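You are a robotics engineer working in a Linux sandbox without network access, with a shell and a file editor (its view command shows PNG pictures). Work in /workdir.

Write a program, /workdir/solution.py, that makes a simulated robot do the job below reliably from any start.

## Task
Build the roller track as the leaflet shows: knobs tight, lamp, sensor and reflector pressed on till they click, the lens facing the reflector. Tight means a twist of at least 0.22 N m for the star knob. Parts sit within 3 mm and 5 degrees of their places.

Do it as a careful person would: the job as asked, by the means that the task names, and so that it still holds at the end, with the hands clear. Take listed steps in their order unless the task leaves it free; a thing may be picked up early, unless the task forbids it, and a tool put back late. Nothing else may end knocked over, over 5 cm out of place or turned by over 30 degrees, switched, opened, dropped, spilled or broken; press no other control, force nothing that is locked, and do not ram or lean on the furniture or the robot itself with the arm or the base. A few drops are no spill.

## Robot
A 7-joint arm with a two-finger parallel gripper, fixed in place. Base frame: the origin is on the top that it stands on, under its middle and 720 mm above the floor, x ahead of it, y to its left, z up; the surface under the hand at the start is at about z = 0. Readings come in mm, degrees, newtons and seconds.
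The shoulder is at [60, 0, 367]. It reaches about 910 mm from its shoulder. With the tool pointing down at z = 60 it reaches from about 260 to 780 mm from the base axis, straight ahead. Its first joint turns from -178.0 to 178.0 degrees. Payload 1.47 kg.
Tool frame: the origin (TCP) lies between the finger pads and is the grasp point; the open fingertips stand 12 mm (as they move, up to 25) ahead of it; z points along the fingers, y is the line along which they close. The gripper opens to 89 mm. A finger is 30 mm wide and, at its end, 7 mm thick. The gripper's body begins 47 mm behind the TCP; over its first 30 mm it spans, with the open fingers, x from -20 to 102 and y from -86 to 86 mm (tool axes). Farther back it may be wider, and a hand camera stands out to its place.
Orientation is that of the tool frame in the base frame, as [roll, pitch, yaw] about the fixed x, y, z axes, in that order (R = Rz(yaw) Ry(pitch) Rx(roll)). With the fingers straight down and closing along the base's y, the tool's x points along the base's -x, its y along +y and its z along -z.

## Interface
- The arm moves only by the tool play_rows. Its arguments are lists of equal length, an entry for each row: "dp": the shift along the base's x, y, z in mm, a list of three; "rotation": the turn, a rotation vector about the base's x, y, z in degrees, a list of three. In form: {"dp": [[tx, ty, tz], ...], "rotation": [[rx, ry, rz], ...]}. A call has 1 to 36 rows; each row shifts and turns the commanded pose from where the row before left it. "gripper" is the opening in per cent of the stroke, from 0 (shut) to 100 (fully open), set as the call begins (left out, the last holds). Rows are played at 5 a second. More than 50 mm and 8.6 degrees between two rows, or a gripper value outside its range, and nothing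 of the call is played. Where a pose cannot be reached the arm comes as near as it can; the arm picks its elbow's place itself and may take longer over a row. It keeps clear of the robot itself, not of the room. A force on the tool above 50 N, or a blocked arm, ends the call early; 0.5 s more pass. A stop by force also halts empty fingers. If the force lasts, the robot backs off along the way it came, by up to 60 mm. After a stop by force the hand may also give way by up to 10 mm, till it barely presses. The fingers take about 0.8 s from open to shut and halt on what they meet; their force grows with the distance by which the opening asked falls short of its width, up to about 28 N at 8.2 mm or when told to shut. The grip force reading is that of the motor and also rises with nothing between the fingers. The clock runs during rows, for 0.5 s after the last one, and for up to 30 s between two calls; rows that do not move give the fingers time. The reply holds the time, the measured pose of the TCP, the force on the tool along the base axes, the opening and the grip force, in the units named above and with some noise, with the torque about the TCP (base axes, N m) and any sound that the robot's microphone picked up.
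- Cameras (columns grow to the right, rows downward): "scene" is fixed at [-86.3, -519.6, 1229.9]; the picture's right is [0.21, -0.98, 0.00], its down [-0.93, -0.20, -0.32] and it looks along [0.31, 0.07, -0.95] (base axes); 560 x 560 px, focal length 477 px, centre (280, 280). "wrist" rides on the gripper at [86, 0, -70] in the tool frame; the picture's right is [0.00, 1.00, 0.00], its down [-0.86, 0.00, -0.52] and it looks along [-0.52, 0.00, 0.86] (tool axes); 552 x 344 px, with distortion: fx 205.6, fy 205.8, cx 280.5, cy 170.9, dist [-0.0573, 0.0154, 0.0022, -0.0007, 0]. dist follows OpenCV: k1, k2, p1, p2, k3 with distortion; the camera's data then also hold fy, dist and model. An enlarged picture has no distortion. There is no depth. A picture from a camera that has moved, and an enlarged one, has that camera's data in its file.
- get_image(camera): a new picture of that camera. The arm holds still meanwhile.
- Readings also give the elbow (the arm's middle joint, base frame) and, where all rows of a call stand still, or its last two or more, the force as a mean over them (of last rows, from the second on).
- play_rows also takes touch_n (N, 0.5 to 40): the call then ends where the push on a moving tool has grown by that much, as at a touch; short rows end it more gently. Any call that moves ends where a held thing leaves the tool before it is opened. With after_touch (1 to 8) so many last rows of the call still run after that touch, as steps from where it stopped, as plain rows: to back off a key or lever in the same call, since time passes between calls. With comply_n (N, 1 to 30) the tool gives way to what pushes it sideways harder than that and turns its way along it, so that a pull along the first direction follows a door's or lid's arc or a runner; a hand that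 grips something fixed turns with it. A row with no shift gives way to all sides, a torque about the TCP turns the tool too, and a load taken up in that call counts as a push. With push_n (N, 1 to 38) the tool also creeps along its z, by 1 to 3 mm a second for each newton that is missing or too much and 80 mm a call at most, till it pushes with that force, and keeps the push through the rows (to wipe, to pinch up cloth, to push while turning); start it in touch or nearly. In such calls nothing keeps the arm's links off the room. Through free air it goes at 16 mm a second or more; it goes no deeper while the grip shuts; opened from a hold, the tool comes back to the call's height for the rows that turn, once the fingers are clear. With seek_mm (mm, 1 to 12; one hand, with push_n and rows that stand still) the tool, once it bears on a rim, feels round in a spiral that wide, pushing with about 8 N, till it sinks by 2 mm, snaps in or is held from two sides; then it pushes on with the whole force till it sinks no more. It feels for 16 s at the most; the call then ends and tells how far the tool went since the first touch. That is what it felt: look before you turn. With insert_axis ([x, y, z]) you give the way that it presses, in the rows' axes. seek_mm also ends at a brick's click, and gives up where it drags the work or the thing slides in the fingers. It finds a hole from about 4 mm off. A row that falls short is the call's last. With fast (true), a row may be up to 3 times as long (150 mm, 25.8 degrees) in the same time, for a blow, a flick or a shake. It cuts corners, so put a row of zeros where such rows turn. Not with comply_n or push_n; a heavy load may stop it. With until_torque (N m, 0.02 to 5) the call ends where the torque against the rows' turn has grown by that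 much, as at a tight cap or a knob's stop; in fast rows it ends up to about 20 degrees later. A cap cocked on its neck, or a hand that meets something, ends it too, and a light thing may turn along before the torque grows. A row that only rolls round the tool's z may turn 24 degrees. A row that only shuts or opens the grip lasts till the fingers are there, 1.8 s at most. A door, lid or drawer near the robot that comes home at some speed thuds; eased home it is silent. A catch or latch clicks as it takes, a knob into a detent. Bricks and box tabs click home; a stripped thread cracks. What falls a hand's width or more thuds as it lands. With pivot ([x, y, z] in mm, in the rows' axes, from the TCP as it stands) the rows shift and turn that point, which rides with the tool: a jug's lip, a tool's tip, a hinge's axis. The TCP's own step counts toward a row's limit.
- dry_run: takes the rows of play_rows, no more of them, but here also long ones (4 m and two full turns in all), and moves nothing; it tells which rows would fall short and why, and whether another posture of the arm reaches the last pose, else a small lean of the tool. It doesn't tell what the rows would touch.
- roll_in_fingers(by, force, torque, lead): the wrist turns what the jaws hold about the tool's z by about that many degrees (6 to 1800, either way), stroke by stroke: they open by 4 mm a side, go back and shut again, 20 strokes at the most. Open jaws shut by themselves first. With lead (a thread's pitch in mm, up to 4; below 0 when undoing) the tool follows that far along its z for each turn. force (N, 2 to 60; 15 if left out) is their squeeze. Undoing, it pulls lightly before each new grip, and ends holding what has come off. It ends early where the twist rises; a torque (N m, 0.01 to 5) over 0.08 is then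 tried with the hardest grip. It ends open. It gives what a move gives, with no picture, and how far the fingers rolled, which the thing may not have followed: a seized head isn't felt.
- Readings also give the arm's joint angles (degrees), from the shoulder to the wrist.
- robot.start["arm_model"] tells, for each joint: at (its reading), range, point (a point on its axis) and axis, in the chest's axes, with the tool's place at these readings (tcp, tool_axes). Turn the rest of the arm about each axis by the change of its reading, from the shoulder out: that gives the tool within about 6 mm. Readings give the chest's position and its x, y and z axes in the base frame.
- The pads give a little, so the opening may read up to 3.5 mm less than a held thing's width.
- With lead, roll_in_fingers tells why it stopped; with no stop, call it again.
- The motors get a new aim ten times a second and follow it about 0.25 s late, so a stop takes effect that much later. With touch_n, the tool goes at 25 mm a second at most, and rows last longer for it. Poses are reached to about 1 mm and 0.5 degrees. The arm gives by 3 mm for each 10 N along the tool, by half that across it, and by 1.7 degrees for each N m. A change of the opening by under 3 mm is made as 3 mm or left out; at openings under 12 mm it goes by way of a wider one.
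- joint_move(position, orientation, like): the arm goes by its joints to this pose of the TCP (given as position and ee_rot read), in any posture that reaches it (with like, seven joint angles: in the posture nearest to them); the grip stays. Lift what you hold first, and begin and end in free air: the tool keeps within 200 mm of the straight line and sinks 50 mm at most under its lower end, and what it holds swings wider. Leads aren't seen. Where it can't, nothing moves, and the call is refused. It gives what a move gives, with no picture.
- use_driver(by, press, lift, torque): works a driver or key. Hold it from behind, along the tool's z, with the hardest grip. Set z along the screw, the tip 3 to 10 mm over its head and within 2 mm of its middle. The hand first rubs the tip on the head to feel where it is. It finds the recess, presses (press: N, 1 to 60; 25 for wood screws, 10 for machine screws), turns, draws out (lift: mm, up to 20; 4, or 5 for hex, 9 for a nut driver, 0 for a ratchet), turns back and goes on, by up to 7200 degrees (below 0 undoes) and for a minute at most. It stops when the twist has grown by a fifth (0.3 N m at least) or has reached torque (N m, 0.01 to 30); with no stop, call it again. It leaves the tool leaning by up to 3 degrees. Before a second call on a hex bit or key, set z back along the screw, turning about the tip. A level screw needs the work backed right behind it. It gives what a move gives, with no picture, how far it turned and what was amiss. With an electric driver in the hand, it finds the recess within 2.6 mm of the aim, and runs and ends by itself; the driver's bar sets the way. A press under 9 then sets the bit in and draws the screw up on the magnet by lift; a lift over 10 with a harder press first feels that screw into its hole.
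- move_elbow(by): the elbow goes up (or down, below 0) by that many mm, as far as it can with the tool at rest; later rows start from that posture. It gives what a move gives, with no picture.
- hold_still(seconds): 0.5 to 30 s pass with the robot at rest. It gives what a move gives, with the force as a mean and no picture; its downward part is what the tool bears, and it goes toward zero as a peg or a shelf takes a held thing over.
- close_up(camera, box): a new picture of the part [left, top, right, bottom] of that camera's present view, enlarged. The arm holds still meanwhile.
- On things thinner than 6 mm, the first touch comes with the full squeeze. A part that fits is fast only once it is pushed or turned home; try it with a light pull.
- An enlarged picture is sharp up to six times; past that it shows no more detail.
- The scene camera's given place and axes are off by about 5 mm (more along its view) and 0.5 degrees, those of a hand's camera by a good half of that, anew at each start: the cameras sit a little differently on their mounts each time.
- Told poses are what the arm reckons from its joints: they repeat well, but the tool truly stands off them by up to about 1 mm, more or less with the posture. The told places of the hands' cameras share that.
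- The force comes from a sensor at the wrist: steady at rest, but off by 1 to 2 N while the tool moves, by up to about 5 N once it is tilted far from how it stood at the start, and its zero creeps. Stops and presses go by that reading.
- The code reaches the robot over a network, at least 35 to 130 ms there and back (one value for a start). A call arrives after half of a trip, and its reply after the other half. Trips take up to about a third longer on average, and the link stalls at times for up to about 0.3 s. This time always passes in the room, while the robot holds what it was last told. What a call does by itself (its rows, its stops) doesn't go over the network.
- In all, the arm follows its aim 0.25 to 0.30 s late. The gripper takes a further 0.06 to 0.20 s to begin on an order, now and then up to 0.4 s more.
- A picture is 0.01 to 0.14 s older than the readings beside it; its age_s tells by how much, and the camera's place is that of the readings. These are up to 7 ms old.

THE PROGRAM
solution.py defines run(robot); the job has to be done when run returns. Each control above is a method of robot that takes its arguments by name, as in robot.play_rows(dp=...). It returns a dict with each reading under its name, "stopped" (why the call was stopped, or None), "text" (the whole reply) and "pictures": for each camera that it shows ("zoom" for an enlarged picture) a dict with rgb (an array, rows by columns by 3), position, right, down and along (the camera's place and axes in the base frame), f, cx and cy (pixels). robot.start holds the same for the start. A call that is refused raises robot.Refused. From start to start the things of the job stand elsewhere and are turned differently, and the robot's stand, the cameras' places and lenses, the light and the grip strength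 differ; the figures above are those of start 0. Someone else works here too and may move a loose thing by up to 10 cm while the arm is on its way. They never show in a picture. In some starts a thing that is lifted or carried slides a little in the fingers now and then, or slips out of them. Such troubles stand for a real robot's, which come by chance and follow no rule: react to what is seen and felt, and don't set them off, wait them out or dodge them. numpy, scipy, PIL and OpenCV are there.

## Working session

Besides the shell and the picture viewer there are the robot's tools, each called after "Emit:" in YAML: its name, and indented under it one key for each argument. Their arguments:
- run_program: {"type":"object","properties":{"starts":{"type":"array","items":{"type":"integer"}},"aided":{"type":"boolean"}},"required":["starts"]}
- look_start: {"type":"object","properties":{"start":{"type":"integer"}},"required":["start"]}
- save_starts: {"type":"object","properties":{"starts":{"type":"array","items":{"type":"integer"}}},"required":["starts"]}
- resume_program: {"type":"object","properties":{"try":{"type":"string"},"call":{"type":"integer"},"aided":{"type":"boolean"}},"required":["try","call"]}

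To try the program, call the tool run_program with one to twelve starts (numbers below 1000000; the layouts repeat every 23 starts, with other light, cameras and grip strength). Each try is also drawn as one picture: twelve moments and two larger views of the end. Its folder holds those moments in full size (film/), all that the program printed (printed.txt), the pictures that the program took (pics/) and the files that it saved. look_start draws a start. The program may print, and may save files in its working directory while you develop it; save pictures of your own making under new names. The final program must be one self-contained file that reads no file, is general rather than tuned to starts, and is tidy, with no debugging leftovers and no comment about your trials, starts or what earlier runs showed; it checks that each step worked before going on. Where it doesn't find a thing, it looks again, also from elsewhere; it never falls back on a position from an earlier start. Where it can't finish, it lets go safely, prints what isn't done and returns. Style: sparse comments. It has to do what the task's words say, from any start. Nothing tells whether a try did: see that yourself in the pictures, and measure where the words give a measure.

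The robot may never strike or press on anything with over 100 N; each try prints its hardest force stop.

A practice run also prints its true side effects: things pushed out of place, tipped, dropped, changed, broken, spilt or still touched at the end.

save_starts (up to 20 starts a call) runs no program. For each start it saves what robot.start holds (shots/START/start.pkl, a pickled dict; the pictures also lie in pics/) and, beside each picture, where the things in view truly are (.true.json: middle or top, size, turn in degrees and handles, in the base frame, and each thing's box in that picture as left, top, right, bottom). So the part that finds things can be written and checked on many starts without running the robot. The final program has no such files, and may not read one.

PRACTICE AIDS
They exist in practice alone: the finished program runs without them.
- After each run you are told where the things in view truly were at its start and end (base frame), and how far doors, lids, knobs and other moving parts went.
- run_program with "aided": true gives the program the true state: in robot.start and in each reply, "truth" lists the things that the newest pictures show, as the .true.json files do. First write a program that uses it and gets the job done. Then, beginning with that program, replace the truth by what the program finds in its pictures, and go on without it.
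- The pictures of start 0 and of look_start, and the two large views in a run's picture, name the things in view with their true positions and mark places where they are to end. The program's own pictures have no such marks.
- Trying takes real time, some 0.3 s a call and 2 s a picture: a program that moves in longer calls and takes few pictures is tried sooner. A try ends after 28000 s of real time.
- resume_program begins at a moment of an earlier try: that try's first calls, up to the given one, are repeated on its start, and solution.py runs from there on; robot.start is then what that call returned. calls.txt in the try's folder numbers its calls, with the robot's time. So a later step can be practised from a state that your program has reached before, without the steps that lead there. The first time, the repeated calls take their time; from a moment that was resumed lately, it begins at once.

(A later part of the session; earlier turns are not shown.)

```bash
cd /workdir && sed -n 1,300p src/g_job.py
```

```text
# ---------------------------------------------------------------- the job

class Step:
    """A part's place on the frame, the height over it at which the part begins to go on, and at which it then rests."""

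    def __init__(self, kind, place, lead_in, rest=0):
        self.kind, self.place, self.lead_in, self.rest = kind, place, lead_in, rest
        self.thing = None

    def holds(self, T):
        """Whether a part at a pose (in the frame's axes) is on this place, fastened or not."""
        offset, centre, period = inv(self.place) @ T, SHAPES[self.kind].centre, SYMMETRY.get(self.kind, 360)
        shift = put(offset, centre) - centre
        askew = max(angle(offset[:3, 2], Z), abs(wrap(heading(offset[:3, 0]), period)) * (period > 15))
        return norm(shift[:2]) < 3 and -3 < shift[2] < self.rest + 3 and askew < 5


def leaflet_steps():
    return ([Step("steel roller", flat(u, 0, TOP - 8, 90), 23) for u in SLOTS[:5]]
            + [Step("brake roller", flat(SLOTS[5], 0, TOP - 8, 90), 23)]
            + [Step("guide rail", flat(0, 80, TOP), 16), Step("guide rail", flat(0, -80, TOP, 180), 16)]
            + [Step("star knob", flat(u, v, TOP + 3), 13, THREAD) for u, v in STUDS]
            + [Step("end stop", flat(PIN_U, 0, TOP, 90), 26),
               Step("reflector", flat(PEG_U, SIDE_V, TOP, 180), 15, 1),
               Step("light sensor", flat(PEG_U, -SIDE_V, TOP), 15, 1),
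               Step("signal lamp", flat(SOCKET_U, SIDE_V, TOP), 12, 1)])


THREAD = 6.2  # mm, at one turn each
TIGHT = 0.22  # N m
CLICKING = ("reflector", "light sensor", "signal lamp")
FACINGS = (0, 25, -25, 90, 180, 270)
NUDGES = [(0, 0), (0, 0), (1.5, 0), (-1.5, 0), (0, 1.5), (0, -1.5)]


class Trouble(Exception):
    """A step didn't go as it should."""


class Job:
    def __init__(self, robot):
        self.arm = Arm(robot)
        self.kin = self.arm.kin
        self.steps = leaflet_steps()
        self.world = None
        self.held = self.grasp = self.in_hand = None
        self.focus = self.arm.T[:3, 3]
        self.offsets = itertools.cycle((0, 15, -8))

    # ------------------------------------------------------------ looking

    def wide_views(self):
        width, height = self.arm.camera.size
        self.arm.wait()
        return [self.arm.picture((left, 0, left + 0.58 * width, 0.58 * height)) for left in (0, 0.42 * width)]

    def sweep(self, centre):
        """Wide pictures from high stops round the shoulder, with the camera first to one side and then to the other."""
        arm, views = self.arm, []
        bearing = np.clip(heading(centre - self.kin.shoulder), -90, 25) + next(self.offsets)
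        stops = [self.kin.perch(bearing + b, 90) for b in (75, 45, 15, -15, -42)]
        stops += [self.kin.perch(bearing + b, -90) for b in (-45, -15, 15, 45, 75)]
        if self.world:
            self.travel(stops[0], STROKE)
        else:
            arm.follow([shifted(arm.T, Z * (400 - arm.T[2, 3]))], opening=STROKE)
        for stop in stops:
            arm.reposture(stop)
            views += self.wide_views()
        return views

    def frame_views(self):
        """Close views of the frame from all sides."""
        arm, world, views = self.arm, self.world, []
        goals = [world.frame @ flat(u, 0, 170, yaw) @ pose(R=DOWN) for u, yaw in ((100, 90), (100, 0), (-40, 270), (-80, 180))]
        for goal in sorted((T for T in goals if world.posture(T) is not None), key=lambda T: world.posture(T)[6]):
            self.travel(goal, STROKE)
            arm.wait()
            views.append(arm.picture(np.tile(arm.camera.size, 2) * [0.19, 0, 0.81, 0.62]))
        return views

    def survey(self):
        arm = self.arm
        scene = View(arm.robot.start["pictures"]["scene"])
        blue = np.argwhere(scene.rgb[..., 2] > 1.5 * scene.rgb[..., 0] + 10)[:, ::-1]
        guesses = [np.median(scene.on_level(blue, TOP), 0)] if len(blue) > 50 else []
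        for centre in guesses + [self.kin.from_polar(b, 400, 0, 0, 0, 0)[:3, 3] for b in (-30, -90, 25)]:
            views = self.sweep(centre)
            arm.table[:] = table_colour(views, centre)
            frame = find_frame(views, centre)
            if frame is not None:
                break
        else:
            raise Trouble("the frame isn't in sight")
        ground = Ground(views, frame)
        self.world = world = World(self.kin, frame, ground, find_fixtures(ground, frame))
        chart = Chart(views, world.middle, 640, 3, world.masks())
        for kind in KINDS:
            world.things += find_parts(chart, ground, kind, world.bodies())
        ground.explain(world.bodies())
        close = nearest_views(views, FRAME, frame, []) + self.frame_views()
        world.frame = calibrate(close, frame, 4, blockers=[(t.shape, t.T) for t in world.things])[0]
        log("  frame", world.frame[:2, 3], heading(world.frame[:3, 0]))
        self.hunt(views, world.middle, 640)

    def hunt(self, views, centre, half):
        """Looks for the missing parts in pictures of a region, and examines what may be one."""
        world = self.world
        for kind in filter(world.missing, KINDS):
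            tried = []
            for thing in world.search(views, kind, centre, half, world.missing(kind) + 3):
                if world.missing(kind) and thing.score > 0.15 and all(norm(thing.centre - t.centre) > 20 for t in world.things + tried):
                    tried.append(thing)
                    world.things.append(thing)
                    self.examine(thing)
        world.ground.explain(world.bodies())
        log("  known", [(t.kind.split()[-1], *t.centre.round().astype(int).tolist(), round(heading(t.T[:3, 0])), round(float(t.score), 2)) for t in world.loose()])

    def update(self, views, centre, half):
        """Brings the loose things up to date with new pictures of a region."""
        world = self.world
        for thing in world.loose():
            others = world.bodies(thing)
            if sum(shown(view, thing.shape, thing.T, others) > 0.7 for view in views) > 1:
                seen = match(views, thing.kind, [thing.T], others, 5)
                log(f"  check {thing.kind} {seen.centre.round()} score {seen.score:.2f}")
                if seen.score < 0.3:
                    world.things.remove(thing)
        self.hunt(views, centre, half)

    def look_round(self, place):
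        """Looks at what has changed round a place, and over the whole table if a part is still missing."""
        offset, views = (place - self.kin.shoulder)[:2], []
        for spin in np.array([80, -80]) * (1 if self.arm.joints[6] > 0 else -1):
            stops = (self.kin.from_polar(heading(offset), np.clip(norm(offset), 340, limit), 320, 0, 0, spin) for limit in (580, 500, 420))
            self.travel(next(filter(self.world.is_free, stops), self.kin.perch(heading(offset), spin)), STROKE)
            views += self.wide_views()
        self.update(views, place, 300)
        if any(map(self.world.missing, KINDS)):
            self.update(self.sweep(self.world.middle), self.world.middle, 640)

    def examine(self, thing):
        """Finds out from three sides how a thing lies. If it isn't there, it counts as missing."""
        arm, world, views, reach = self.arm, self.world, [], thing.shape.radius + 25
        thing.sure = False
        for T, opening in list(world.viewpoints(thing.centre))[::1 if arm.joints[6] < 0 else -1]:
            self.travel(T, opening)
            arm.wait()
            views.append(arm.look(thing.centre + corners((-reach, reach), (-reach, reach), [0])))
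        found = world.search(views, thing.kind, thing.centre, reach + 35, 2, thing) if views else []
        thing.sure = bool(found) and found[0].score > min(KINDS[thing.kind].clear, 0.42)
        if thing.sure:
            thing.T, thing.score = found[0].T, found[0].score
        else:
            world.things.remove(thing)
        log(f"  examined {thing.kind} {thing.centre.round(1)} up {thing.T[2, :3].round(2)} yaw {heading(thing.T[:3, 0]):.0f} {[round(float(t.score), 2) for t in found]}")
        for view in views: show(view, [(thing.shape, thing.T)])  #dbg
        return thing.sure

    def make_sure(self, thing):
        if not thing.sure and not self.examine(thing):
            raise Trouble(f"the {thing.kind} isn't where it was")

    def close_view(self, thing):
        self.arm.wait()
        return self.arm.look(put(thing.T, swept(thing.shape.vertices, X, [-12, 12])))

    def sight(self, thing):
        """Updates a loose thing's pose from close by; tells whether it was clearly seen."""
        view = self.close_view(thing)
        yaws = {"star knob": (0, 30), "reflector": FACINGS, "light sensor": FACINGS}.get(thing.kind, [0]) if thing.is_upright else [0]
        seen = match([view], thing.kind, [thing.T @ flat(0, 0, 0, yaw) for yaw in yaws], self.world.bodies(thing), 7)
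        log(f"  sight {thing.kind} {seen.centre.round(1)} moved {untwist(inv(thing.T) @ seen.T).round(1)} score {seen.score:.2f}")
        show(view, [(thing.shape, seen.T)])
        if seen.score > KINDS[thing.kind].clear:
            thing.T = seen.T
        return seen.score > KINDS[thing.kind].clear

    def inspect(self):
        """Updates the held part's pose in the hand; it may have slid between the pads."""
        arm, thing = self.arm, self.held
        arm.wait()
        self.check_grip()
        T = arm.T @ self.in_hand
        view = arm.look(put(T, swept(thing.shape.vertices, Z, [-8, 8])))
        about = pose(put(T, self.grasp.hold.centre), arm.T[:3, :3])

        def tried(guess, spread, reach, doubt):
            found, quality, _ = fit([view], thing.shape, guess, spread, reach, about=about)
            return quality * np.sqrt(agreement([view], thing.shape, found)) - doubt, found

        fits = [tried(T, [2, 0.8, 1.5, 0, 2 * thing.is_long, 0.4], 3, 0), tried(T, [4, 0.8, 4, 0, 6, 0.4], 6, 0.07),
                tried(T, [6, 0.8, 8, 0, 12, 0.4], 12, 0.12)]
        if max(score for score, _ in fits) < 0.42:
            fits += [tried(about @ twist([x, 0, z, 0, pitch, 0]) @ inv(about) @ T, [5, 0.8, 5, 0, 7, 0.4], 7, 0.2)
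                     for x, z, pitch in itertools.product((0, 12, -12), (0, 9), range(-45, 46, 15))]
        found = max(fits, key=lambda row: row[0])[1]
        log(f"  hand#{len(SHOTS) - 1} H{int(np.argmax([f[0] for f in fits]))} {' '.join(map(str, untwist(inv(about) @ found @ inv(T) @ about)[[0, 1, 2, 4]].round(1)))} {max(f[0] for f in fits):.2f}")
        show(view, [(thing.shape, found)])
        slide = untwist(inv(about) @ found @ inv(T) @ about) * [1, 0, 1, 0, 1, 0]
        thing.T = about @ twist(slide) @ inv(about) @ T
        self.in_hand = inv(arm.T) @ thing.T

    def confirm(self, step, views):
        """Checks that a fitted part sits in its place; if it doesn't, it counts as loose again."""
        world, thing = self.world, step.thing
        others = world.bodies(thing)
        views = nearest_views(views, thing.shape, thing.T, others, 2)
        yaws, spread = ((0, 20, 40), 15) if thing.kind == "star knob" else ([0], 2)
        fits = [fit(views, thing.shape, thing.T @ flat(0, 0, 0, yaw), [2, 2, 0, 0, 0, spread], 3, others) for yaw in yaws]
        T, quality, _ = max(fits, key=lambda row: row[1])
        tones = agreement(views, thing.shape, T, others) if views else 0
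        log(f"  confirm {thing.kind} off {untwist(inv(thing.T) @ T).round(1)} quality {quality:.2f} tones {tones:.2f}")
        for view in views[:len(views) == 1]: show(view, [(thing.shape, T)])  #dbg
        if quality * np.sqrt(tones) > 0.3 and step.holds(inv(world.frame) @ T):
            return
        self.focus = thing.centre
        if not self.examine(thing) or not step.holds(inv(world.frame) @ thing.T):
            step.thing, thing.fitted = None, False
            raise Trouble(f"the {step.kind} doesn't sit in its place")

    # ------------------------------------------------------------ moving

    def is_lost(self):
        return self.held and self.arm.width < 0.4 * self.grasp.hold.width

    def check_grip(self):
        if self.is_lost():
            self.focus = self.arm.T[:3, 3]
            raise Trouble(f"the {self.held.kind} slipped out")

    def move(self, path, step, **options):
        """A move through free air."""
        stop = self.arm.follow(path, step, **options)
        self.check_grip()
        if stop:
            raise Trouble(stop)

    def cross(self, goal, opening):
        """Goes to a pose by a clear way; tells whether it got there."""
        arm = self.arm
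        load = hand_points(round(max(arm.width, opening or 0)), False)
        if self.held:
            load = np.vstack([load, put(self.in_hand, part_points(self.held.kind))])
        path = self.world.route(arm.T, arm.joints[6], goal, load, self.world.bodies(self.held))
        if path is None:
            return False
        self.move(path, 32 if self.held else 42, opening=opening)
        if (25 if arm.joints[3] < 165 else 10) < abs(arm.joints[2]) < 80 and goal[2, 3] < 300:
            arm.call("move_elbow", by=200)
        return row_count(arm.T, goal, 20) < 0.3

    def unwind(self, goal, opening):
        """Brings the joints back to their plain posture, high up and far from the wall."""
        arm, kin = self.arm, self.kin
        bearing, *_, spin = kin.polar(arm.T, arm.joints[6])
        bearing = min(np.arange(-110, 71, 10), key=lambda b: abs(b - bearing) - 3 * self.world.elbow_room(kin.perch(b, 0)))
        self.cross(kin.perch(bearing, np.clip(spin, -150, 150)), opening)
        if arm.T[2, 3] < 280:
            self.move([shifted(arm.T, Z * (330 - arm.T[2, 3]))], 25)
        log("  unwind", arm.joints.round())
        arm.reposture(kin.perch(bearing, np.clip(wrap(kin.polar(goal, 0)[5]), -120, 120)))
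        self.check_grip()

    def travel(self, goal, opening=None):
        if self.arm.is_wound or not self.cross(goal, opening) or self.arm.is_wound:
            self.unwind(goal, opening)
            if not self.cross(goal, opening):
                raise Trouble("the arm finds no way")

    def drag(self, thing, T, shift):
        """Presses the shut fingertips on a thing and draws it along the table."""
        arm, before = self.arm, thing.T
        self.travel(shifted(T, 50 * Z), 0)
        thing.sure = self.sight(thing)
        self.make_sure(thing)
        T = shifted(T, thing.centre - put(before, thing.shape.centre))
        self.travel(shifted(T, 50 * Z), 0)
        thing.sure, thing.drags = False, thing.drags + 1
        if arm.follow([shifted(T, 15 * Z), shifted(T, -8 * Z)], 8, touch_n=3) and arm.T[2, 3] - T[2, 3] < 4:
            count = int(norm(shift) / 4)
            arm.push(9, 4)
            arm.rows([shift / count] * count, push_n=9, insert_axis=[0, 0, -1], touch_n=16)
            thing.T = shifted(thing.T, (arm.T - T)[:3, 3] * [1, 1, 0])
        self.move([shifted(arm.T, 50 * Z)], 12)

    def make_room(self, thing, target):
        """Where a thing is hard to grip, drags it clear or takes a neighbour away."""
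        world = self.world
        for _ in range(3):
            self.make_sure(thing)
            grasp = world.grasp(thing, target)
            cost = grasp.cost - RIGHTING * thing.rest[1] if grasp else 40
            if drag := world.drag(thing, target, cost):
                log(f"  drag {thing.kind} cost {cost:.1f} by {drag[1].round()}")
                self.drag(thing, *drag)
            elif other := world.obstacle(thing, target, cost):
                log(f"  obstacle {other.kind} for {thing.kind} cost {cost:.1f}")
                self.pick(other)
                self.park()
```

```bash
cd /workdir && sed -n 300,600p src/g_job.py
```

```text
                self.park()
            else:
                break

    def approach(self, thing, target):
        """Brings the open hand over a thing; gives the grasp."""
        arm, doubts = self.arm, 0
        self.focus = thing.centre
        self.make_room(thing, target)
        for looks in range(6):
            self.make_sure(thing)
            grasp = self.world.grasp(thing, target, near=arm.T)
            if grasp is None:
                thing.sure = False
                raise Trouble(f"there is no way to grip the {thing.kind}")
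            log(f"  grasp {thing.kind} cost {grasp.cost:.1f} hold {grasp.hold.centre} open {grasp.opening} direct {grasp.direct} z {grasp.T[:3, 2].round(2)} rest {grasp.rest[1]}")
            if looks and row_count(arm.T, grasp.above, 12) < 1.6:
                break
            self.travel(grasp.above, grasp.opening)
            if not self.sight(thing):
                thing.sure, doubts = doubts > 0, doubts + 1
        return grasp

    def take(self, thing, grasp):
        arm, thing.sure = self.arm, False
        thing.failed.append(grasp.T)
        if row_count(arm.T, grasp.above, 12) > 1.6:
            self.travel(grasp.above, grasp.opening)
        self.move([grasp.above], 15, opening=grasp.opening)
        arm.follow([between(grasp.above, grasp.T, 0.4)], 12, touch_n=6) or arm.follow([grasp.T], 12, touch_n=6)
        if norm(arm.T[:3, 3] - grasp.T[:3, 3]) > 3:
            raise Trouble("the fingers met something")
        arm.grip(0)
        if not 0.6 * grasp.hold.width < arm.width < grasp.hold.width + 12:
            arm.grip(grasp.opening)
            raise Trouble(f"the fingers missed the {thing.kind}")
        self.held, self.grasp, self.in_hand = thing, grasp, grasp.in_hand

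    def lift(self, *shifts):
        """Lifts the held part; if it is caught, lets go of it where it was."""
        arm = self.arm
        path = [shifted(arm.T, shift) for shift in (0, *shifts)]
        stop = arm.follow(path[1:], 12, touch_n=12)
        self.check_grip()
        if stop or norm(np.array(arm.state["torque"])) > 0.5:
            arm.follow([T for T in path[::-1] if T[2, 3] < arm.T[2, 3] + 2] or path[:1], 8, touch_n=15)
            self.release()
            raise Trouble("a part is caught")

    def pick(self, thing, target=None):
        """Takes a thing up; tells whether it can be fitted at the target in that grip."""
        grasp = self.approach(thing, target)
        self.take(thing, grasp)
        self.lift(*grasp.lift)
        thing.failed.clear()
        self.inspect()
        return grasp.direct

    def release(self, spare=12):
        arm = self.arm
        self.held.T, self.held = arm.T @ self.in_hand, None
        arm.grip(self.grasp.hold.width + spare)
        arm.follow([shifted(arm.T, -60 * arm.T[:3, 2])], 18)

    def park(self):
        """Sets the held part down on the bare table, upright or a turn nearer to it."""
        arm, thing, ground = self.arm, self.held, self.world.ground
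        for _ in range(3):
            plan = self.world.parking(thing, self.in_hand, self.grasp)
            if plan is None:
                break
            T, place = plan
            log(f"  park {thing.kind} at {place[:3, 3].round()} up {place[2, :3].round(1)} z {T[:3, 2].round(2)}")
            self.focus = place[:3, 3]
            thing.bad_places.append(place)
            self.travel(shifted(T, 50 * Z))
            self.inspect()
            T = tool_poses(thing.kind, self.in_hand, place)[0]
            self.move([shifted(T, 50 * Z)], 10)
            arm.follow([shifted(T, -16 * Z)], 8, touch_n=4)
            self.check_grip()
            above = arm.T[2, 3] - T[2, 3]
            if above < 12:
                self.release(20)
                thing.T, thing.sure = place, self.grasp.rest[1] == 0 and abs(above) < 3
                return
            ground.unknown |= ground.chart.covered([(thing.bulk, place)], [10], 40)
            ground.explain([])
            self.move([shifted(T, 90 * Z)], 14)
        raise Trouble(f"there is no room to set the {thing.kind} down")

    def recover(self):
        """Frees the hand after a trouble and looks at what has happened."""
        arm, place = self.arm, self.focus
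        if self.is_lost():
            self.world.things.remove(self.held)
            self.held = None
        if self.held:
            self.lift(Z * np.clip(150 - arm.T[2, 3], 1, 50))
            self.inspect()
            self.park()
        elif arm.T[2, 3] < 140:
            arm.follow([shifted(arm.T, -50 * arm.T[:3, 2])], 12, touch_n=12)
        self.look_round(place)

    # ------------------------------------------------------------ fitting

    def lower(self, step):
        """Sets the held part onto its place, feeling for the way in."""
        arm, world, thing = self.arm, self.world, self.held
        target = world.frame @ step.place
        self.focus = target[:3, 3]
        cost, T = world.seating(thing, self.in_hand, self.grasp.hold.width, target, arm.joints[6])
        if cost == np.inf:
            raise Trouble(f"the {thing.kind} can't be fitted in this grip")
        self.travel(shifted(T, (step.lead_in + 22) * Z))
        for nudge in NUDGES:
            self.inspect()
            T = min(tool_poses(thing.kind, self.in_hand, target @ flat(*nudge)), key=lambda V: row_count(V, arm.T, 1e3))
            if world.posture(T) is None:
                break
            self.move([shifted(T, (step.lead_in + 14) * Z)], 10)
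            arm.follow([shifted(T, -5 * Z)], 3, touch_n=4)
            log("  touch", (arm.T @ self.in_hand)[:3, 3] - target[:3, 3])
            if arm.T[2, 3] - T[2, 3] > step.rest + 2.5:
                arm.push(7, 8, comply_n=1)
                log("  felt", (arm.T @ self.in_hand)[:3, 3] - target[:3, 3])
            self.check_grip()
            if arm.T[2, 3] - T[2, 3] < step.rest + 3:
                return
            self.lift((T[2, 3] + step.lead_in + 22 - arm.T[2, 3]) * Z)
        raise Trouble(f"the {thing.kind} won't go on")

    def is_fast(self):
        """Tries the held part with a light pull."""
        arm = self.arm
        arm.rows([Z] * 4)
        stop = arm.rows([Z] * 5, touch_n=3)
        arm.wait()
        log("  pull", arm.force, stop)
        return arm.force[2] < -2.2

    def press(self):
        arm = self.arm
        for force in (12, 19, 25, 31, 37):
            if any("snap" in sound or "click" in sound for sound in arm.sounds):
                return
            arm.push(force, 8)
        if not arm.sounds and not self.is_fast():
            raise Trouble(f"the {self.held.kind} doesn't click on")

    def twist_home(self, axis):
        """Turns a seated knob on in small steps, till it is well tight or the pads begin to ride over its lobes; gives the twist."""
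        arm, width, twists, peak = self.arm, self.arm.width, [0, 0], 0
        for count in range(14):
            arm.swivel(axis, 3, 3)
            twists.append(arm.twist)
            level = np.median(twists[-3:])
            peak = max(peak, level)
            if level > 1.6 * TIGHT or arm.width > width + 0.8 or (count > 4 and level < 0.07):
                break
        log("  twists", twists[2:], arm.width)
        return peak

    def tighten(self, step):
        """Screws the held knob down, stroke by stroke."""
        arm = self.arm
        target = self.world.frame @ step.place
        axis = target[:3, 3]
        start, span = self.world.stroke(self.held, self.grasp.in_hand, shifted(target, 1.5 * Z))
        if not span:
            raise Trouble("there is no room to turn the knob")

        def turned():
            return (heading(start[:3, 0]) - heading(arm.T[:3, 0]) + 45) % 360 - 45

        arm.swivel(axis, span - turned(), 8, push_n=5, comply_n=2, insert_axis=[0, 0, -1], until_torque=0.2)
        seated, twists = False, []
        for _ in range(int(360 * (THREAD + 2) / span) + 5):
            used = turned()
            if used > span - 42 or twists:
                arm.grip(44)
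                arm.swivel(axis, -60 * round(used / 60), 22, fast=True)
                used -= 60 * round(used / 60)
                arm.follow([flat(*axis[:2], 0, -used) @ flat(*-axis[:2]) @ start], 10)
                arm.grip(0)
                if not 26 < arm.width < 37:
                    raise Trouble("the knob came off")
            if seated:
                twists.append(self.twist_home(axis))
                if twists[-1] > 1.3 * TIGHT or sum(t > 1.1 * TIGHT for t in twists) > 1:
                    return
                seated = twists[-1] > 0.1
            else:
                if SHORT: return  #dbg
                seated = arm.swivel(axis, span - used, 8, span / 360, until_torque=0.12) or arm.twist > 0.1
                log(f"  turned from {used:.0f} twist {arm.twist} width {arm.width} {seated}")
        raise Trouble("the knob doesn't get tight")

    def choose(self, step):
        """The loose part that is best taken for a step."""
        world, best, worst = self.world, None, np.inf
        things = sorted(world.loose(step.kind), key=lambda t: norm(t.centre - self.arm.T[:3, 3]))
        if not things:
            raise Trouble(f"the {step.kind} isn't in sight")
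        for thing in [t for t in things if world.in_frame(t)] or things:
            grasp = len(things) > 1 and world.grasp(thing, world.frame @ step.place, worst=min(worst, 12))
            cost = grasp.cost if grasp else 50 + len(thing.failed)
            if cost < worst:
                best, worst = thing, cost - 2
        return best

    def retake(self, thing, target):
        """Grips a part that is on its place but may not be fast; a knob, where a stroke begins."""
        grasp = self.approach(thing, target)
        if thing.kind == "star knob":
            start = self.world.stroke(thing, grasp.in_hand, target)[0]
            yaw = 60 * round(wrap(heading(start[:3, 0]) - heading(grasp.T[:3, 0])) / 60)
            grasp.T = flat(*thing.centre[:2], 0, yaw) @ flat(*-thing.centre[:2]) @ grasp.T
        self.take(thing, grasp)

    def install(self, step):
        world, target = self.world, self.world.frame @ step.place
        thing, fastened = self.choose(step), step.kind == "star knob" or step.kind in CLICKING
        self.focus = thing.centre
        self.make_sure(thing)
        self.arm.sounds.clear()
        if not step.holds(inv(world.frame) @ thing.T):
            for _ in range(6):
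                if self.pick(thing, target):
                    break
                self.park()
            else:
                raise Trouble(f"there is no grip for fitting the {step.kind}")
            self.arm.sounds.clear()
            self.lower(step)
        elif fastened:
            self.retake(thing, target)
        if fastened:
            self.tighten(step) if step.kind == "star knob" else self.press()
        if self.held:
            self.release()
        step.thing, thing.fitted, thing.T = thing, True, target
        self.confirm(step, [self.close_view(thing)])

    def clear_frame(self, step):
        """Takes away what lies in or on the frame; one part for this step can stay."""
        inside = sorted(filter(self.world.in_frame, self.world.loose()), key=lambda t: t.kind == step.kind)
        for thing in inside:
            if (thing is not inside[-1] or thing.kind != step.kind) and self.world.in_frame(thing):
                self.pick(thing)
                self.park()

    def review(self):
        views = self.frame_views()
        for step in self.steps:
            self.confirm(step, views)

    def build(self):
        if not self.world:  #dbg
            self.survey()
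        troubles, troubled = collections.Counter(), False
        while True:
            step = next((step for step in self.steps if not step.thing), None)
            try:
                if troubled:
                    self.recover()
                if not troubled: checkpoint(self, sum(bool(s.thing) for s in self.steps))  #dbg
                if step is None:
                    return self.review()
                self.clear_frame(step)
                self.install(step)
                troubled = False
            except Trouble as trouble:
                log("TROUBLE", trouble)
                troubles[step] += 1
                troubled = True
                if troubles[step] > 8:
                    raise

    def finish(self):
        """Lets go of whatever is held and lifts the hand clear."""
        arm = self.arm
        if self.held:
            arm.follow([shifted(arm.T, -arm.T[2, 3] * Z)], 10, touch_n=4)
            self.release()
        arm.follow([shifted(arm.T, Z * max(220 - arm.T[2, 3], 0))], 25)


def run(robot):
    job = Job(robot)
    try:
        job.build()
    except (Trouble, robot.Refused) as trouble:
        left = [step.kind for step in job.steps if not step.thing]
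        print(f"Stopped, because {trouble}. Not fitted: {', '.join(left)}.")
    job.finish()
```

View /workdir/start0/pics/000_scene.png

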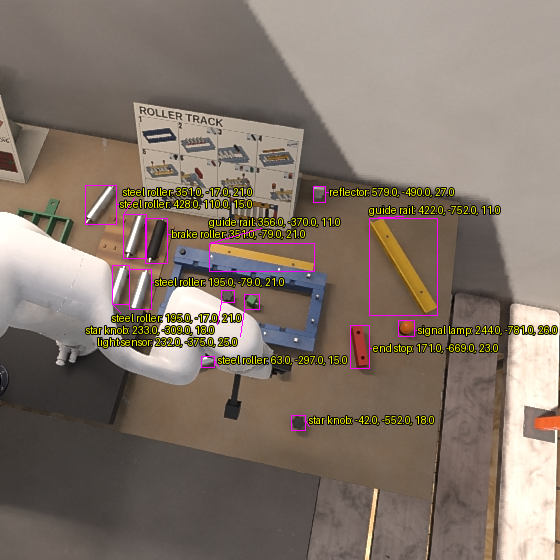

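```bash
cd /workdir && cat src/c_view.py
```

```text
# ---------------------------------------------------------------- pictures and pose fitting

def ramp(x, zero, one):
    return np.clip((x - zero) / (one - zero), 0, 1)


def grey(rg, bg):
    return ramp(bg - rg, 0.08, 0.16) * ramp(bg - rg, 0.52, 0.42) * ramp(np.abs(bg + rg), 0.22, 0.14)


# How well a colour suits each name, from its brightness and its red and blue against green, all relative to the table.
TONES = {
    "blue": lambda lum, rg, bg: ramp(bg, 0.22, 0.30) * ramp(rg, -0.16, -0.23),
    "yellow": lambda lum, rg, bg: ramp(bg, -0.26, -0.37) * ramp(rg, 0.28, 0.20) * ramp(rg, -0.12, -0.04),
    "orange": lambda lum, rg, bg: ramp(bg, -0.2, -0.33) * ramp(rg, 0.22, 0.32),
    "red": lambda lum, rg, bg: ramp(rg, 0.25, 0.42) * ramp(bg, -0.26, -0.14),
    "green": lambda lum, rg, bg: ramp(rg + bg, -0.22, -0.38) * ramp(rg, -0.14, -0.26),
    "black": lambda lum, rg, bg: np.maximum(grey(rg, bg) * ramp(lum, -0.05, -0.25),
                                            ramp(lum, -1.0, -1.3) * ramp(np.abs(rg) + np.abs(bg), 0.5, 0.35)),
    "cap": lambda lum, rg, bg: grey(rg, bg) * ramp(lum, 0.1, -0.15),
    "steel": lambda lum, rg, bg: grey(rg, bg) * ramp(lum, -0.5, -0.2),
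    "white": lambda lum, rg, bg: grey(rg, bg) * ramp(lum, -0.6, -0.3),
    "wood": lambda lum, rg, bg: ramp(bg - rg, -0.11, -0.19) * ramp(bg - rg, -0.55, -0.45) * ramp(np.abs(bg + rg), 0.24, 0.17),
    "table": lambda lum, rg, bg: ramp(np.abs(bg - rg + 0.02), 0.15, 0.10) * ramp(np.abs(bg + rg), 0.14, 0.09),
}


def lookup(image, pixels):
    p = np.clip(pixels, -1, 9999).astype("f4").reshape(len(pixels), -1, 2)
    values = cv2.remap(image, p[..., 0], p[..., 1], cv2.INTER_LINEAR, borderMode=cv2.BORDER_REPLICATE)
    return values.reshape(pixels.shape[:-1] + image.shape[2:])


def log_colour(rgb):
    """Brightness and two colour differences, all as logarithms."""
    return np.log(rgb + 10) @ np.array([[1 / 3, 1, 0], [1 / 3, -1, -1], [1 / 3, 0, 1]], "f4")


class View:
    """An undistorted picture with its camera; mount is the correction to the camera's told place."""

    def __init__(self, picture, mount=None, tool=None, width=None):
        self.rgb = picture["rgb"]
        self.smooth = cv2.GaussianBlur(self.rgb.astype("f4"), (0, 0), 0.8)
        self.f = picture["f"]
        self.middle = np.array([picture["cx"], picture["cy"]]) - 0.5
        self.size = np.array(self.rgb.shape[1::-1])
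        u, _, vt = np.linalg.svd(np.array([picture[k] for k in ("right", "down", "along")], float).T)
        self.told = pose(picture["position"], u @ vt)
        self.mount = np.eye(4) if mount is None else mount
        self.tool, self.width = tool, width
        self.table = np.zeros(3)
        self.tones = {}

    @property
    def T(self):
        return self.told @ self.mount

    @property
    def eye(self):
        return self.T[:3, 3]

    def project(self, points):
        c = put(inv(self.T), points)
        return self.middle + self.f * c[..., :2] / np.maximum(c[..., 2:], 1e-3)

    def rays(self, pixels):
        xy = (np.asarray(pixels, float) - self.middle) / self.f
        return np.concatenate([xy, np.ones_like(xy[..., :1])], -1) @ self.T[:3, :3].T

    def on_level(self, pixels, z):
        rays = self.rays(pixels)
        return self.eye + rays * ((z - self.eye[2]) / np.minimum(rays[..., 2:], -1e-3))

    def inside(self, pixels, margin=0):
        return np.all((pixels >= margin) & (pixels <= self.size - 1 - margin), -1)

    def shows(self, points, margin=0):
        return self.inside(self.project(points), margin) & (put(inv(self.T), points)[..., 2] > 25)

    def depth(self, rays, blockers):
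        """The multiple of each ray at which it meets the hand or one of the blockers."""
        result = np.full(len(rays), np.inf)
        hand = [] if self.tool is None else [(finger_shape(self.width), self.tool)]
        for shape, T in [*blockers, *hand]:
            result = np.minimum(result, shape.entry(put(inv(T), self.eye), rays @ T[:3, :3]))
        return result

    def hidden(self, points, blockers):
        rays = points - self.eye
        return self.depth(rays, blockers) < 1 - 1.5 / norm(rays)

    def clear_of(self, blockers):
        """A coarse picture that is 1 where neither the hand nor a blocker shows."""
        grid = np.dstack(np.meshgrid(*[np.arange(0, n + 5, 6) for n in self.size]))
        free = np.isinf(self.depth(self.rays(grid.reshape(-1, 2)), blockers)).reshape(grid.shape[:2])
        return cv2.erode(free.astype("f4"), np.ones((2, 2)))

    def tone(self, names, pixels):
        if names not in self.tones:
            colour = np.moveaxis(log_colour(self.smooth) - self.table.astype("f4"), -1, 0)
            self.tones[names] = np.max([TONES[name](*colour) for name in names.split()], 0)
        return lookup(self.tones[names], pixels)

    def sample(self, pixels):
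        return log_colour(lookup(self.smooth, pixels))


class Edges:
    """For points on a shape's edges: the edges that a picture shows near them, as offsets along the normal."""

    def __init__(self, view, shape, T, reach, blockers=(), spacing=7, pick=None):
        self.view = view
        eye = put(inv(T), view.eye)
        depth = max(norm(eye - shape.centre), 60)
        points, along, side, length, tone, contour = shape.outline(eye, spacing * depth / view.f)
        world = put(T, points)
        keep = view.shows(world, 3)
        if pick is not None:
            keep &= pick(points, tone, contour)
        keep[keep] = ~view.hidden(world[keep], blockers)
        self.count = int(keep.sum())
        if self.count < 6:
            self.count = 0
            return
        self.points, self.tone, self.contour, world = points[keep], tone[keep], contour[keep], world[keep]
        self.start = view.project(world)
        tangent = view.project(world + 0.1 * along[keep] @ T[:3, :3].T) - self.start
        self.weight = np.minimum(norm(tangent) * 10 * length[keep] / spacing, 1.5)
        tangent = unit(tangent)
        self.normal = tangent[:, ::-1] * [1, -1]
        outward = view.project(world + 0.1 * side[keep] @ T[:3, :3].T) - self.start
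        self.normal *= np.where(np.sum(self.normal * outward, 1) < 0, -1, 1)[:, None]
        self.scale = view.f / put(inv(view.T), world)[:, 2]
        half = int(np.clip(reach * np.median(self.scale), 4, 70)) + 3
        steps = np.arange(-half, half + 1.0)
        line = self.start[:, None] + steps[:, None] * self.normal[:, None]
        rgb = np.mean([lookup(view.smooth, line + k * tangent[:, None]) for k in (-2, 0, 2)], 0)
        profile = log_colour(rgb)
        change = norm(rgb[:, 2:] - rgb[:, :-2])
        before, here, after = change[:, :-2], change[:, 1:-1], change[:, 2:]
        contrast = norm((profile[:, 3:-1] - profile[:, 1:-3]) * [1, 1.5, 1.5])
        strength = contrast ** 2 / (contrast ** 2 + 0.07 ** 2) * ((here >= before) & (here > after))
        strength *= view.inside(line[:, 2:-2], 1) * self.likeness(profile)
        offset = steps[2:-2] + 0.5 * (before - after) / np.minimum(before - 2 * here + after, -1e-6)
        best = np.argsort(-strength, 1)[:, :6]
        self.strength = np.take_along_axis(strength, best, 1)
        self.offset = np.where(self.strength > 0, np.take_along_axis(offset, best, 1), 0)

    def likeness(self, profile):
        """On the contour and round a roller's cap, favours steps from the thing's own colour to another."""
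        result = np.full((self.count, profile.shape[1] - 4), 0.6)
        for tone in set(self.tone) & set(TONES):
            rows = (self.tone == tone) & (self.contour | (tone == "cap"))
            if not rows.any():
                continue
            own = np.pad(TONES[tone](*np.moveaxis(profile[rows] - self.view.table, -1, 0)), ((0, 0), (1, 1)), "edge")
            brighter = profile[rows, 4:, 0] - profile[rows, :-4, 0]
            if tone == "cap":
                result[rows] = 0.02 + 3 * own[:, :-6] * ramp(brighter, 0.03, 0.15)
            elif tone == "steel":  # its rim mirrors the surroundings
                span = int(5 * np.median(self.scale)) + 1
                inward = cv2.dilate(own, np.ones((1, span)), anchor=(span - 1, 0))
                result[rows] = 0.1 + 1.9 * inward[:, :-6] * (1 - 0.9 * own[:, 5:-1])
            else:
                step = own[:, :-6] * (1 - 0.75 * own[:, 6:])
                if tone == "black":  # it takes on the hue of bright things nearby
                    step = np.maximum(step, 0.7 * ramp(brighter, 0.2, 0.5) * ramp(profile[rows, :-4, 0] - self.view.table[0], -0.2, -0.5))
                result[rows] = 0.1 + 0.9 * step
        return result

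    def moved(self, T):
        return np.sum((self.view.project(put(T, self.points)) - self.start) * self.normal, 1)

    def pull(self, T, blur):
        """How far each point is from its likeliest edge (px), and how sure that is."""
        gap = self.offset - self.moved(T)[:, None]
        sigma = np.maximum(blur * self.scale, 0.9)
        odds = self.strength * np.exp(-0.5 * (gap / sigma[:, None]) ** 2)
        total = odds.sum(1)
        return (odds * gap).sum(1) / (total + 1e-9), total / (total + 0.15) * self.weight, sigma

    def support(self, T, within=0.5):
        gap = self.offset - self.moved(T)[:, None]
        slack = np.maximum(within * self.scale, 1.2)[:, None]
        mirrored = (2.5 * self.scale * (self.tone == "steel"))[:, None]
        near = (gap < slack) & (gap > -slack - mirrored) & (self.strength > 0.12)
        return np.sum(near.any(1) * self.weight), self.weight.sum()


def refine(edges_of, pose_of, x, spread, reach, rounds=3):
    """Fits the parameters x, each held to zero by its spread; pose_of(x) gives the pose and sets any camera correction."""
    x, spread = np.array(x, float), np.array(spread, float)
    free = np.flatnonzero(spread > 0)
    blurs = np.geomspace(reach / 2, 0.25, rounds * 4).reshape(rounds, 4)
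    sets, H = [], np.diag(1 / spread[free] ** 2)
    for row in blurs:
        sets = [e for e in edges_of(pose_of(x), max(2.5 * row[0], 2)) if e.count]
        if not sets:
            break
        for blur in row:
            T = pose_of(x)
            gap, sure, sigma = (np.concatenate(c) for c in zip(*[e.pull(T, blur) for e in sets]))
            base = np.concatenate([e.moved(T) for e in sets])
            J = np.empty((len(base), len(free)))
            for column, k in enumerate(free):
                T = pose_of(x + 0.01 * (np.arange(len(x)) == k))
                J[:, column] = (np.concatenate([e.moved(T) for e in sets]) - base) / 0.01
            weighted = J.T * (sure / sigma ** 2)
            H = weighted @ J + np.diag(1 / spread[free] ** 2)
            x[free] += np.linalg.solve(H, weighted @ gap - x[free] / spread[free] ** 2)
    T = pose_of(x)
    found, total = np.sum([e.support(T) for e in sets] + [(0, 1e-6)], 0)
    return x, found / total, total


def fit(views, shape, T, spread, reach, blockers=(), about=None, rounds=3):
    """Refines a pose. The spreads are along and about the axes of the pose 'about' (default: level, at the shape's middle)."""
    about = pose(put(T, shape.centre)) if about is None else about
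    rest = inv(about) @ T

    def pose_of(x):
        return about @ twist(x) @ rest

    def edges_of(now, within):
        return [Edges(v, shape, now, within, blockers) for v in views]

    x, quality, amount = refine(edges_of, pose_of, np.zeros(6), spread, reach, rounds)
    return pose_of(x), quality, amount


def agreement(views, shape, T, blockers=()):
    """How far the shape's visible pieces have their own colours in the pictures; small pieces count too."""
    grid = np.dstack(np.meshgrid(*[np.linspace(0, 1, 36)] * 2)).reshape(-1, 2)
    tones = np.array([s.tone for s in shape.solids], object)
    sums = {tone: np.array([0, 1e-6]) for tone in tones if tone}
    for view in views:
        pixels = view.project(put(T, shape.vertices))
        low, high = np.clip(pixels.min(0), 0, view.size - 1), np.clip(pixels.max(0), 0, view.size - 1)
        pixels = low + grid * (high - low)
        rays = view.rays(pixels)
        depths = np.array([s.entry(put(inv(T), view.eye), rays @ T[:3, :3]) for s in shape.solids])
        seen = depths.min(0) < view.depth(rays, blockers)
        for tone in sums:
            own = seen & (tones[depths.argmin(0)] == tone)
            if own.any():
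                sums[tone] += np.array([view.tone(tone, pixels[own]).sum(), own.sum()]) * np.prod(high - low)
    hits, area = np.transpose(list(sums.values()))
    return np.average(hits / area, weights=area ** 0.35)
```

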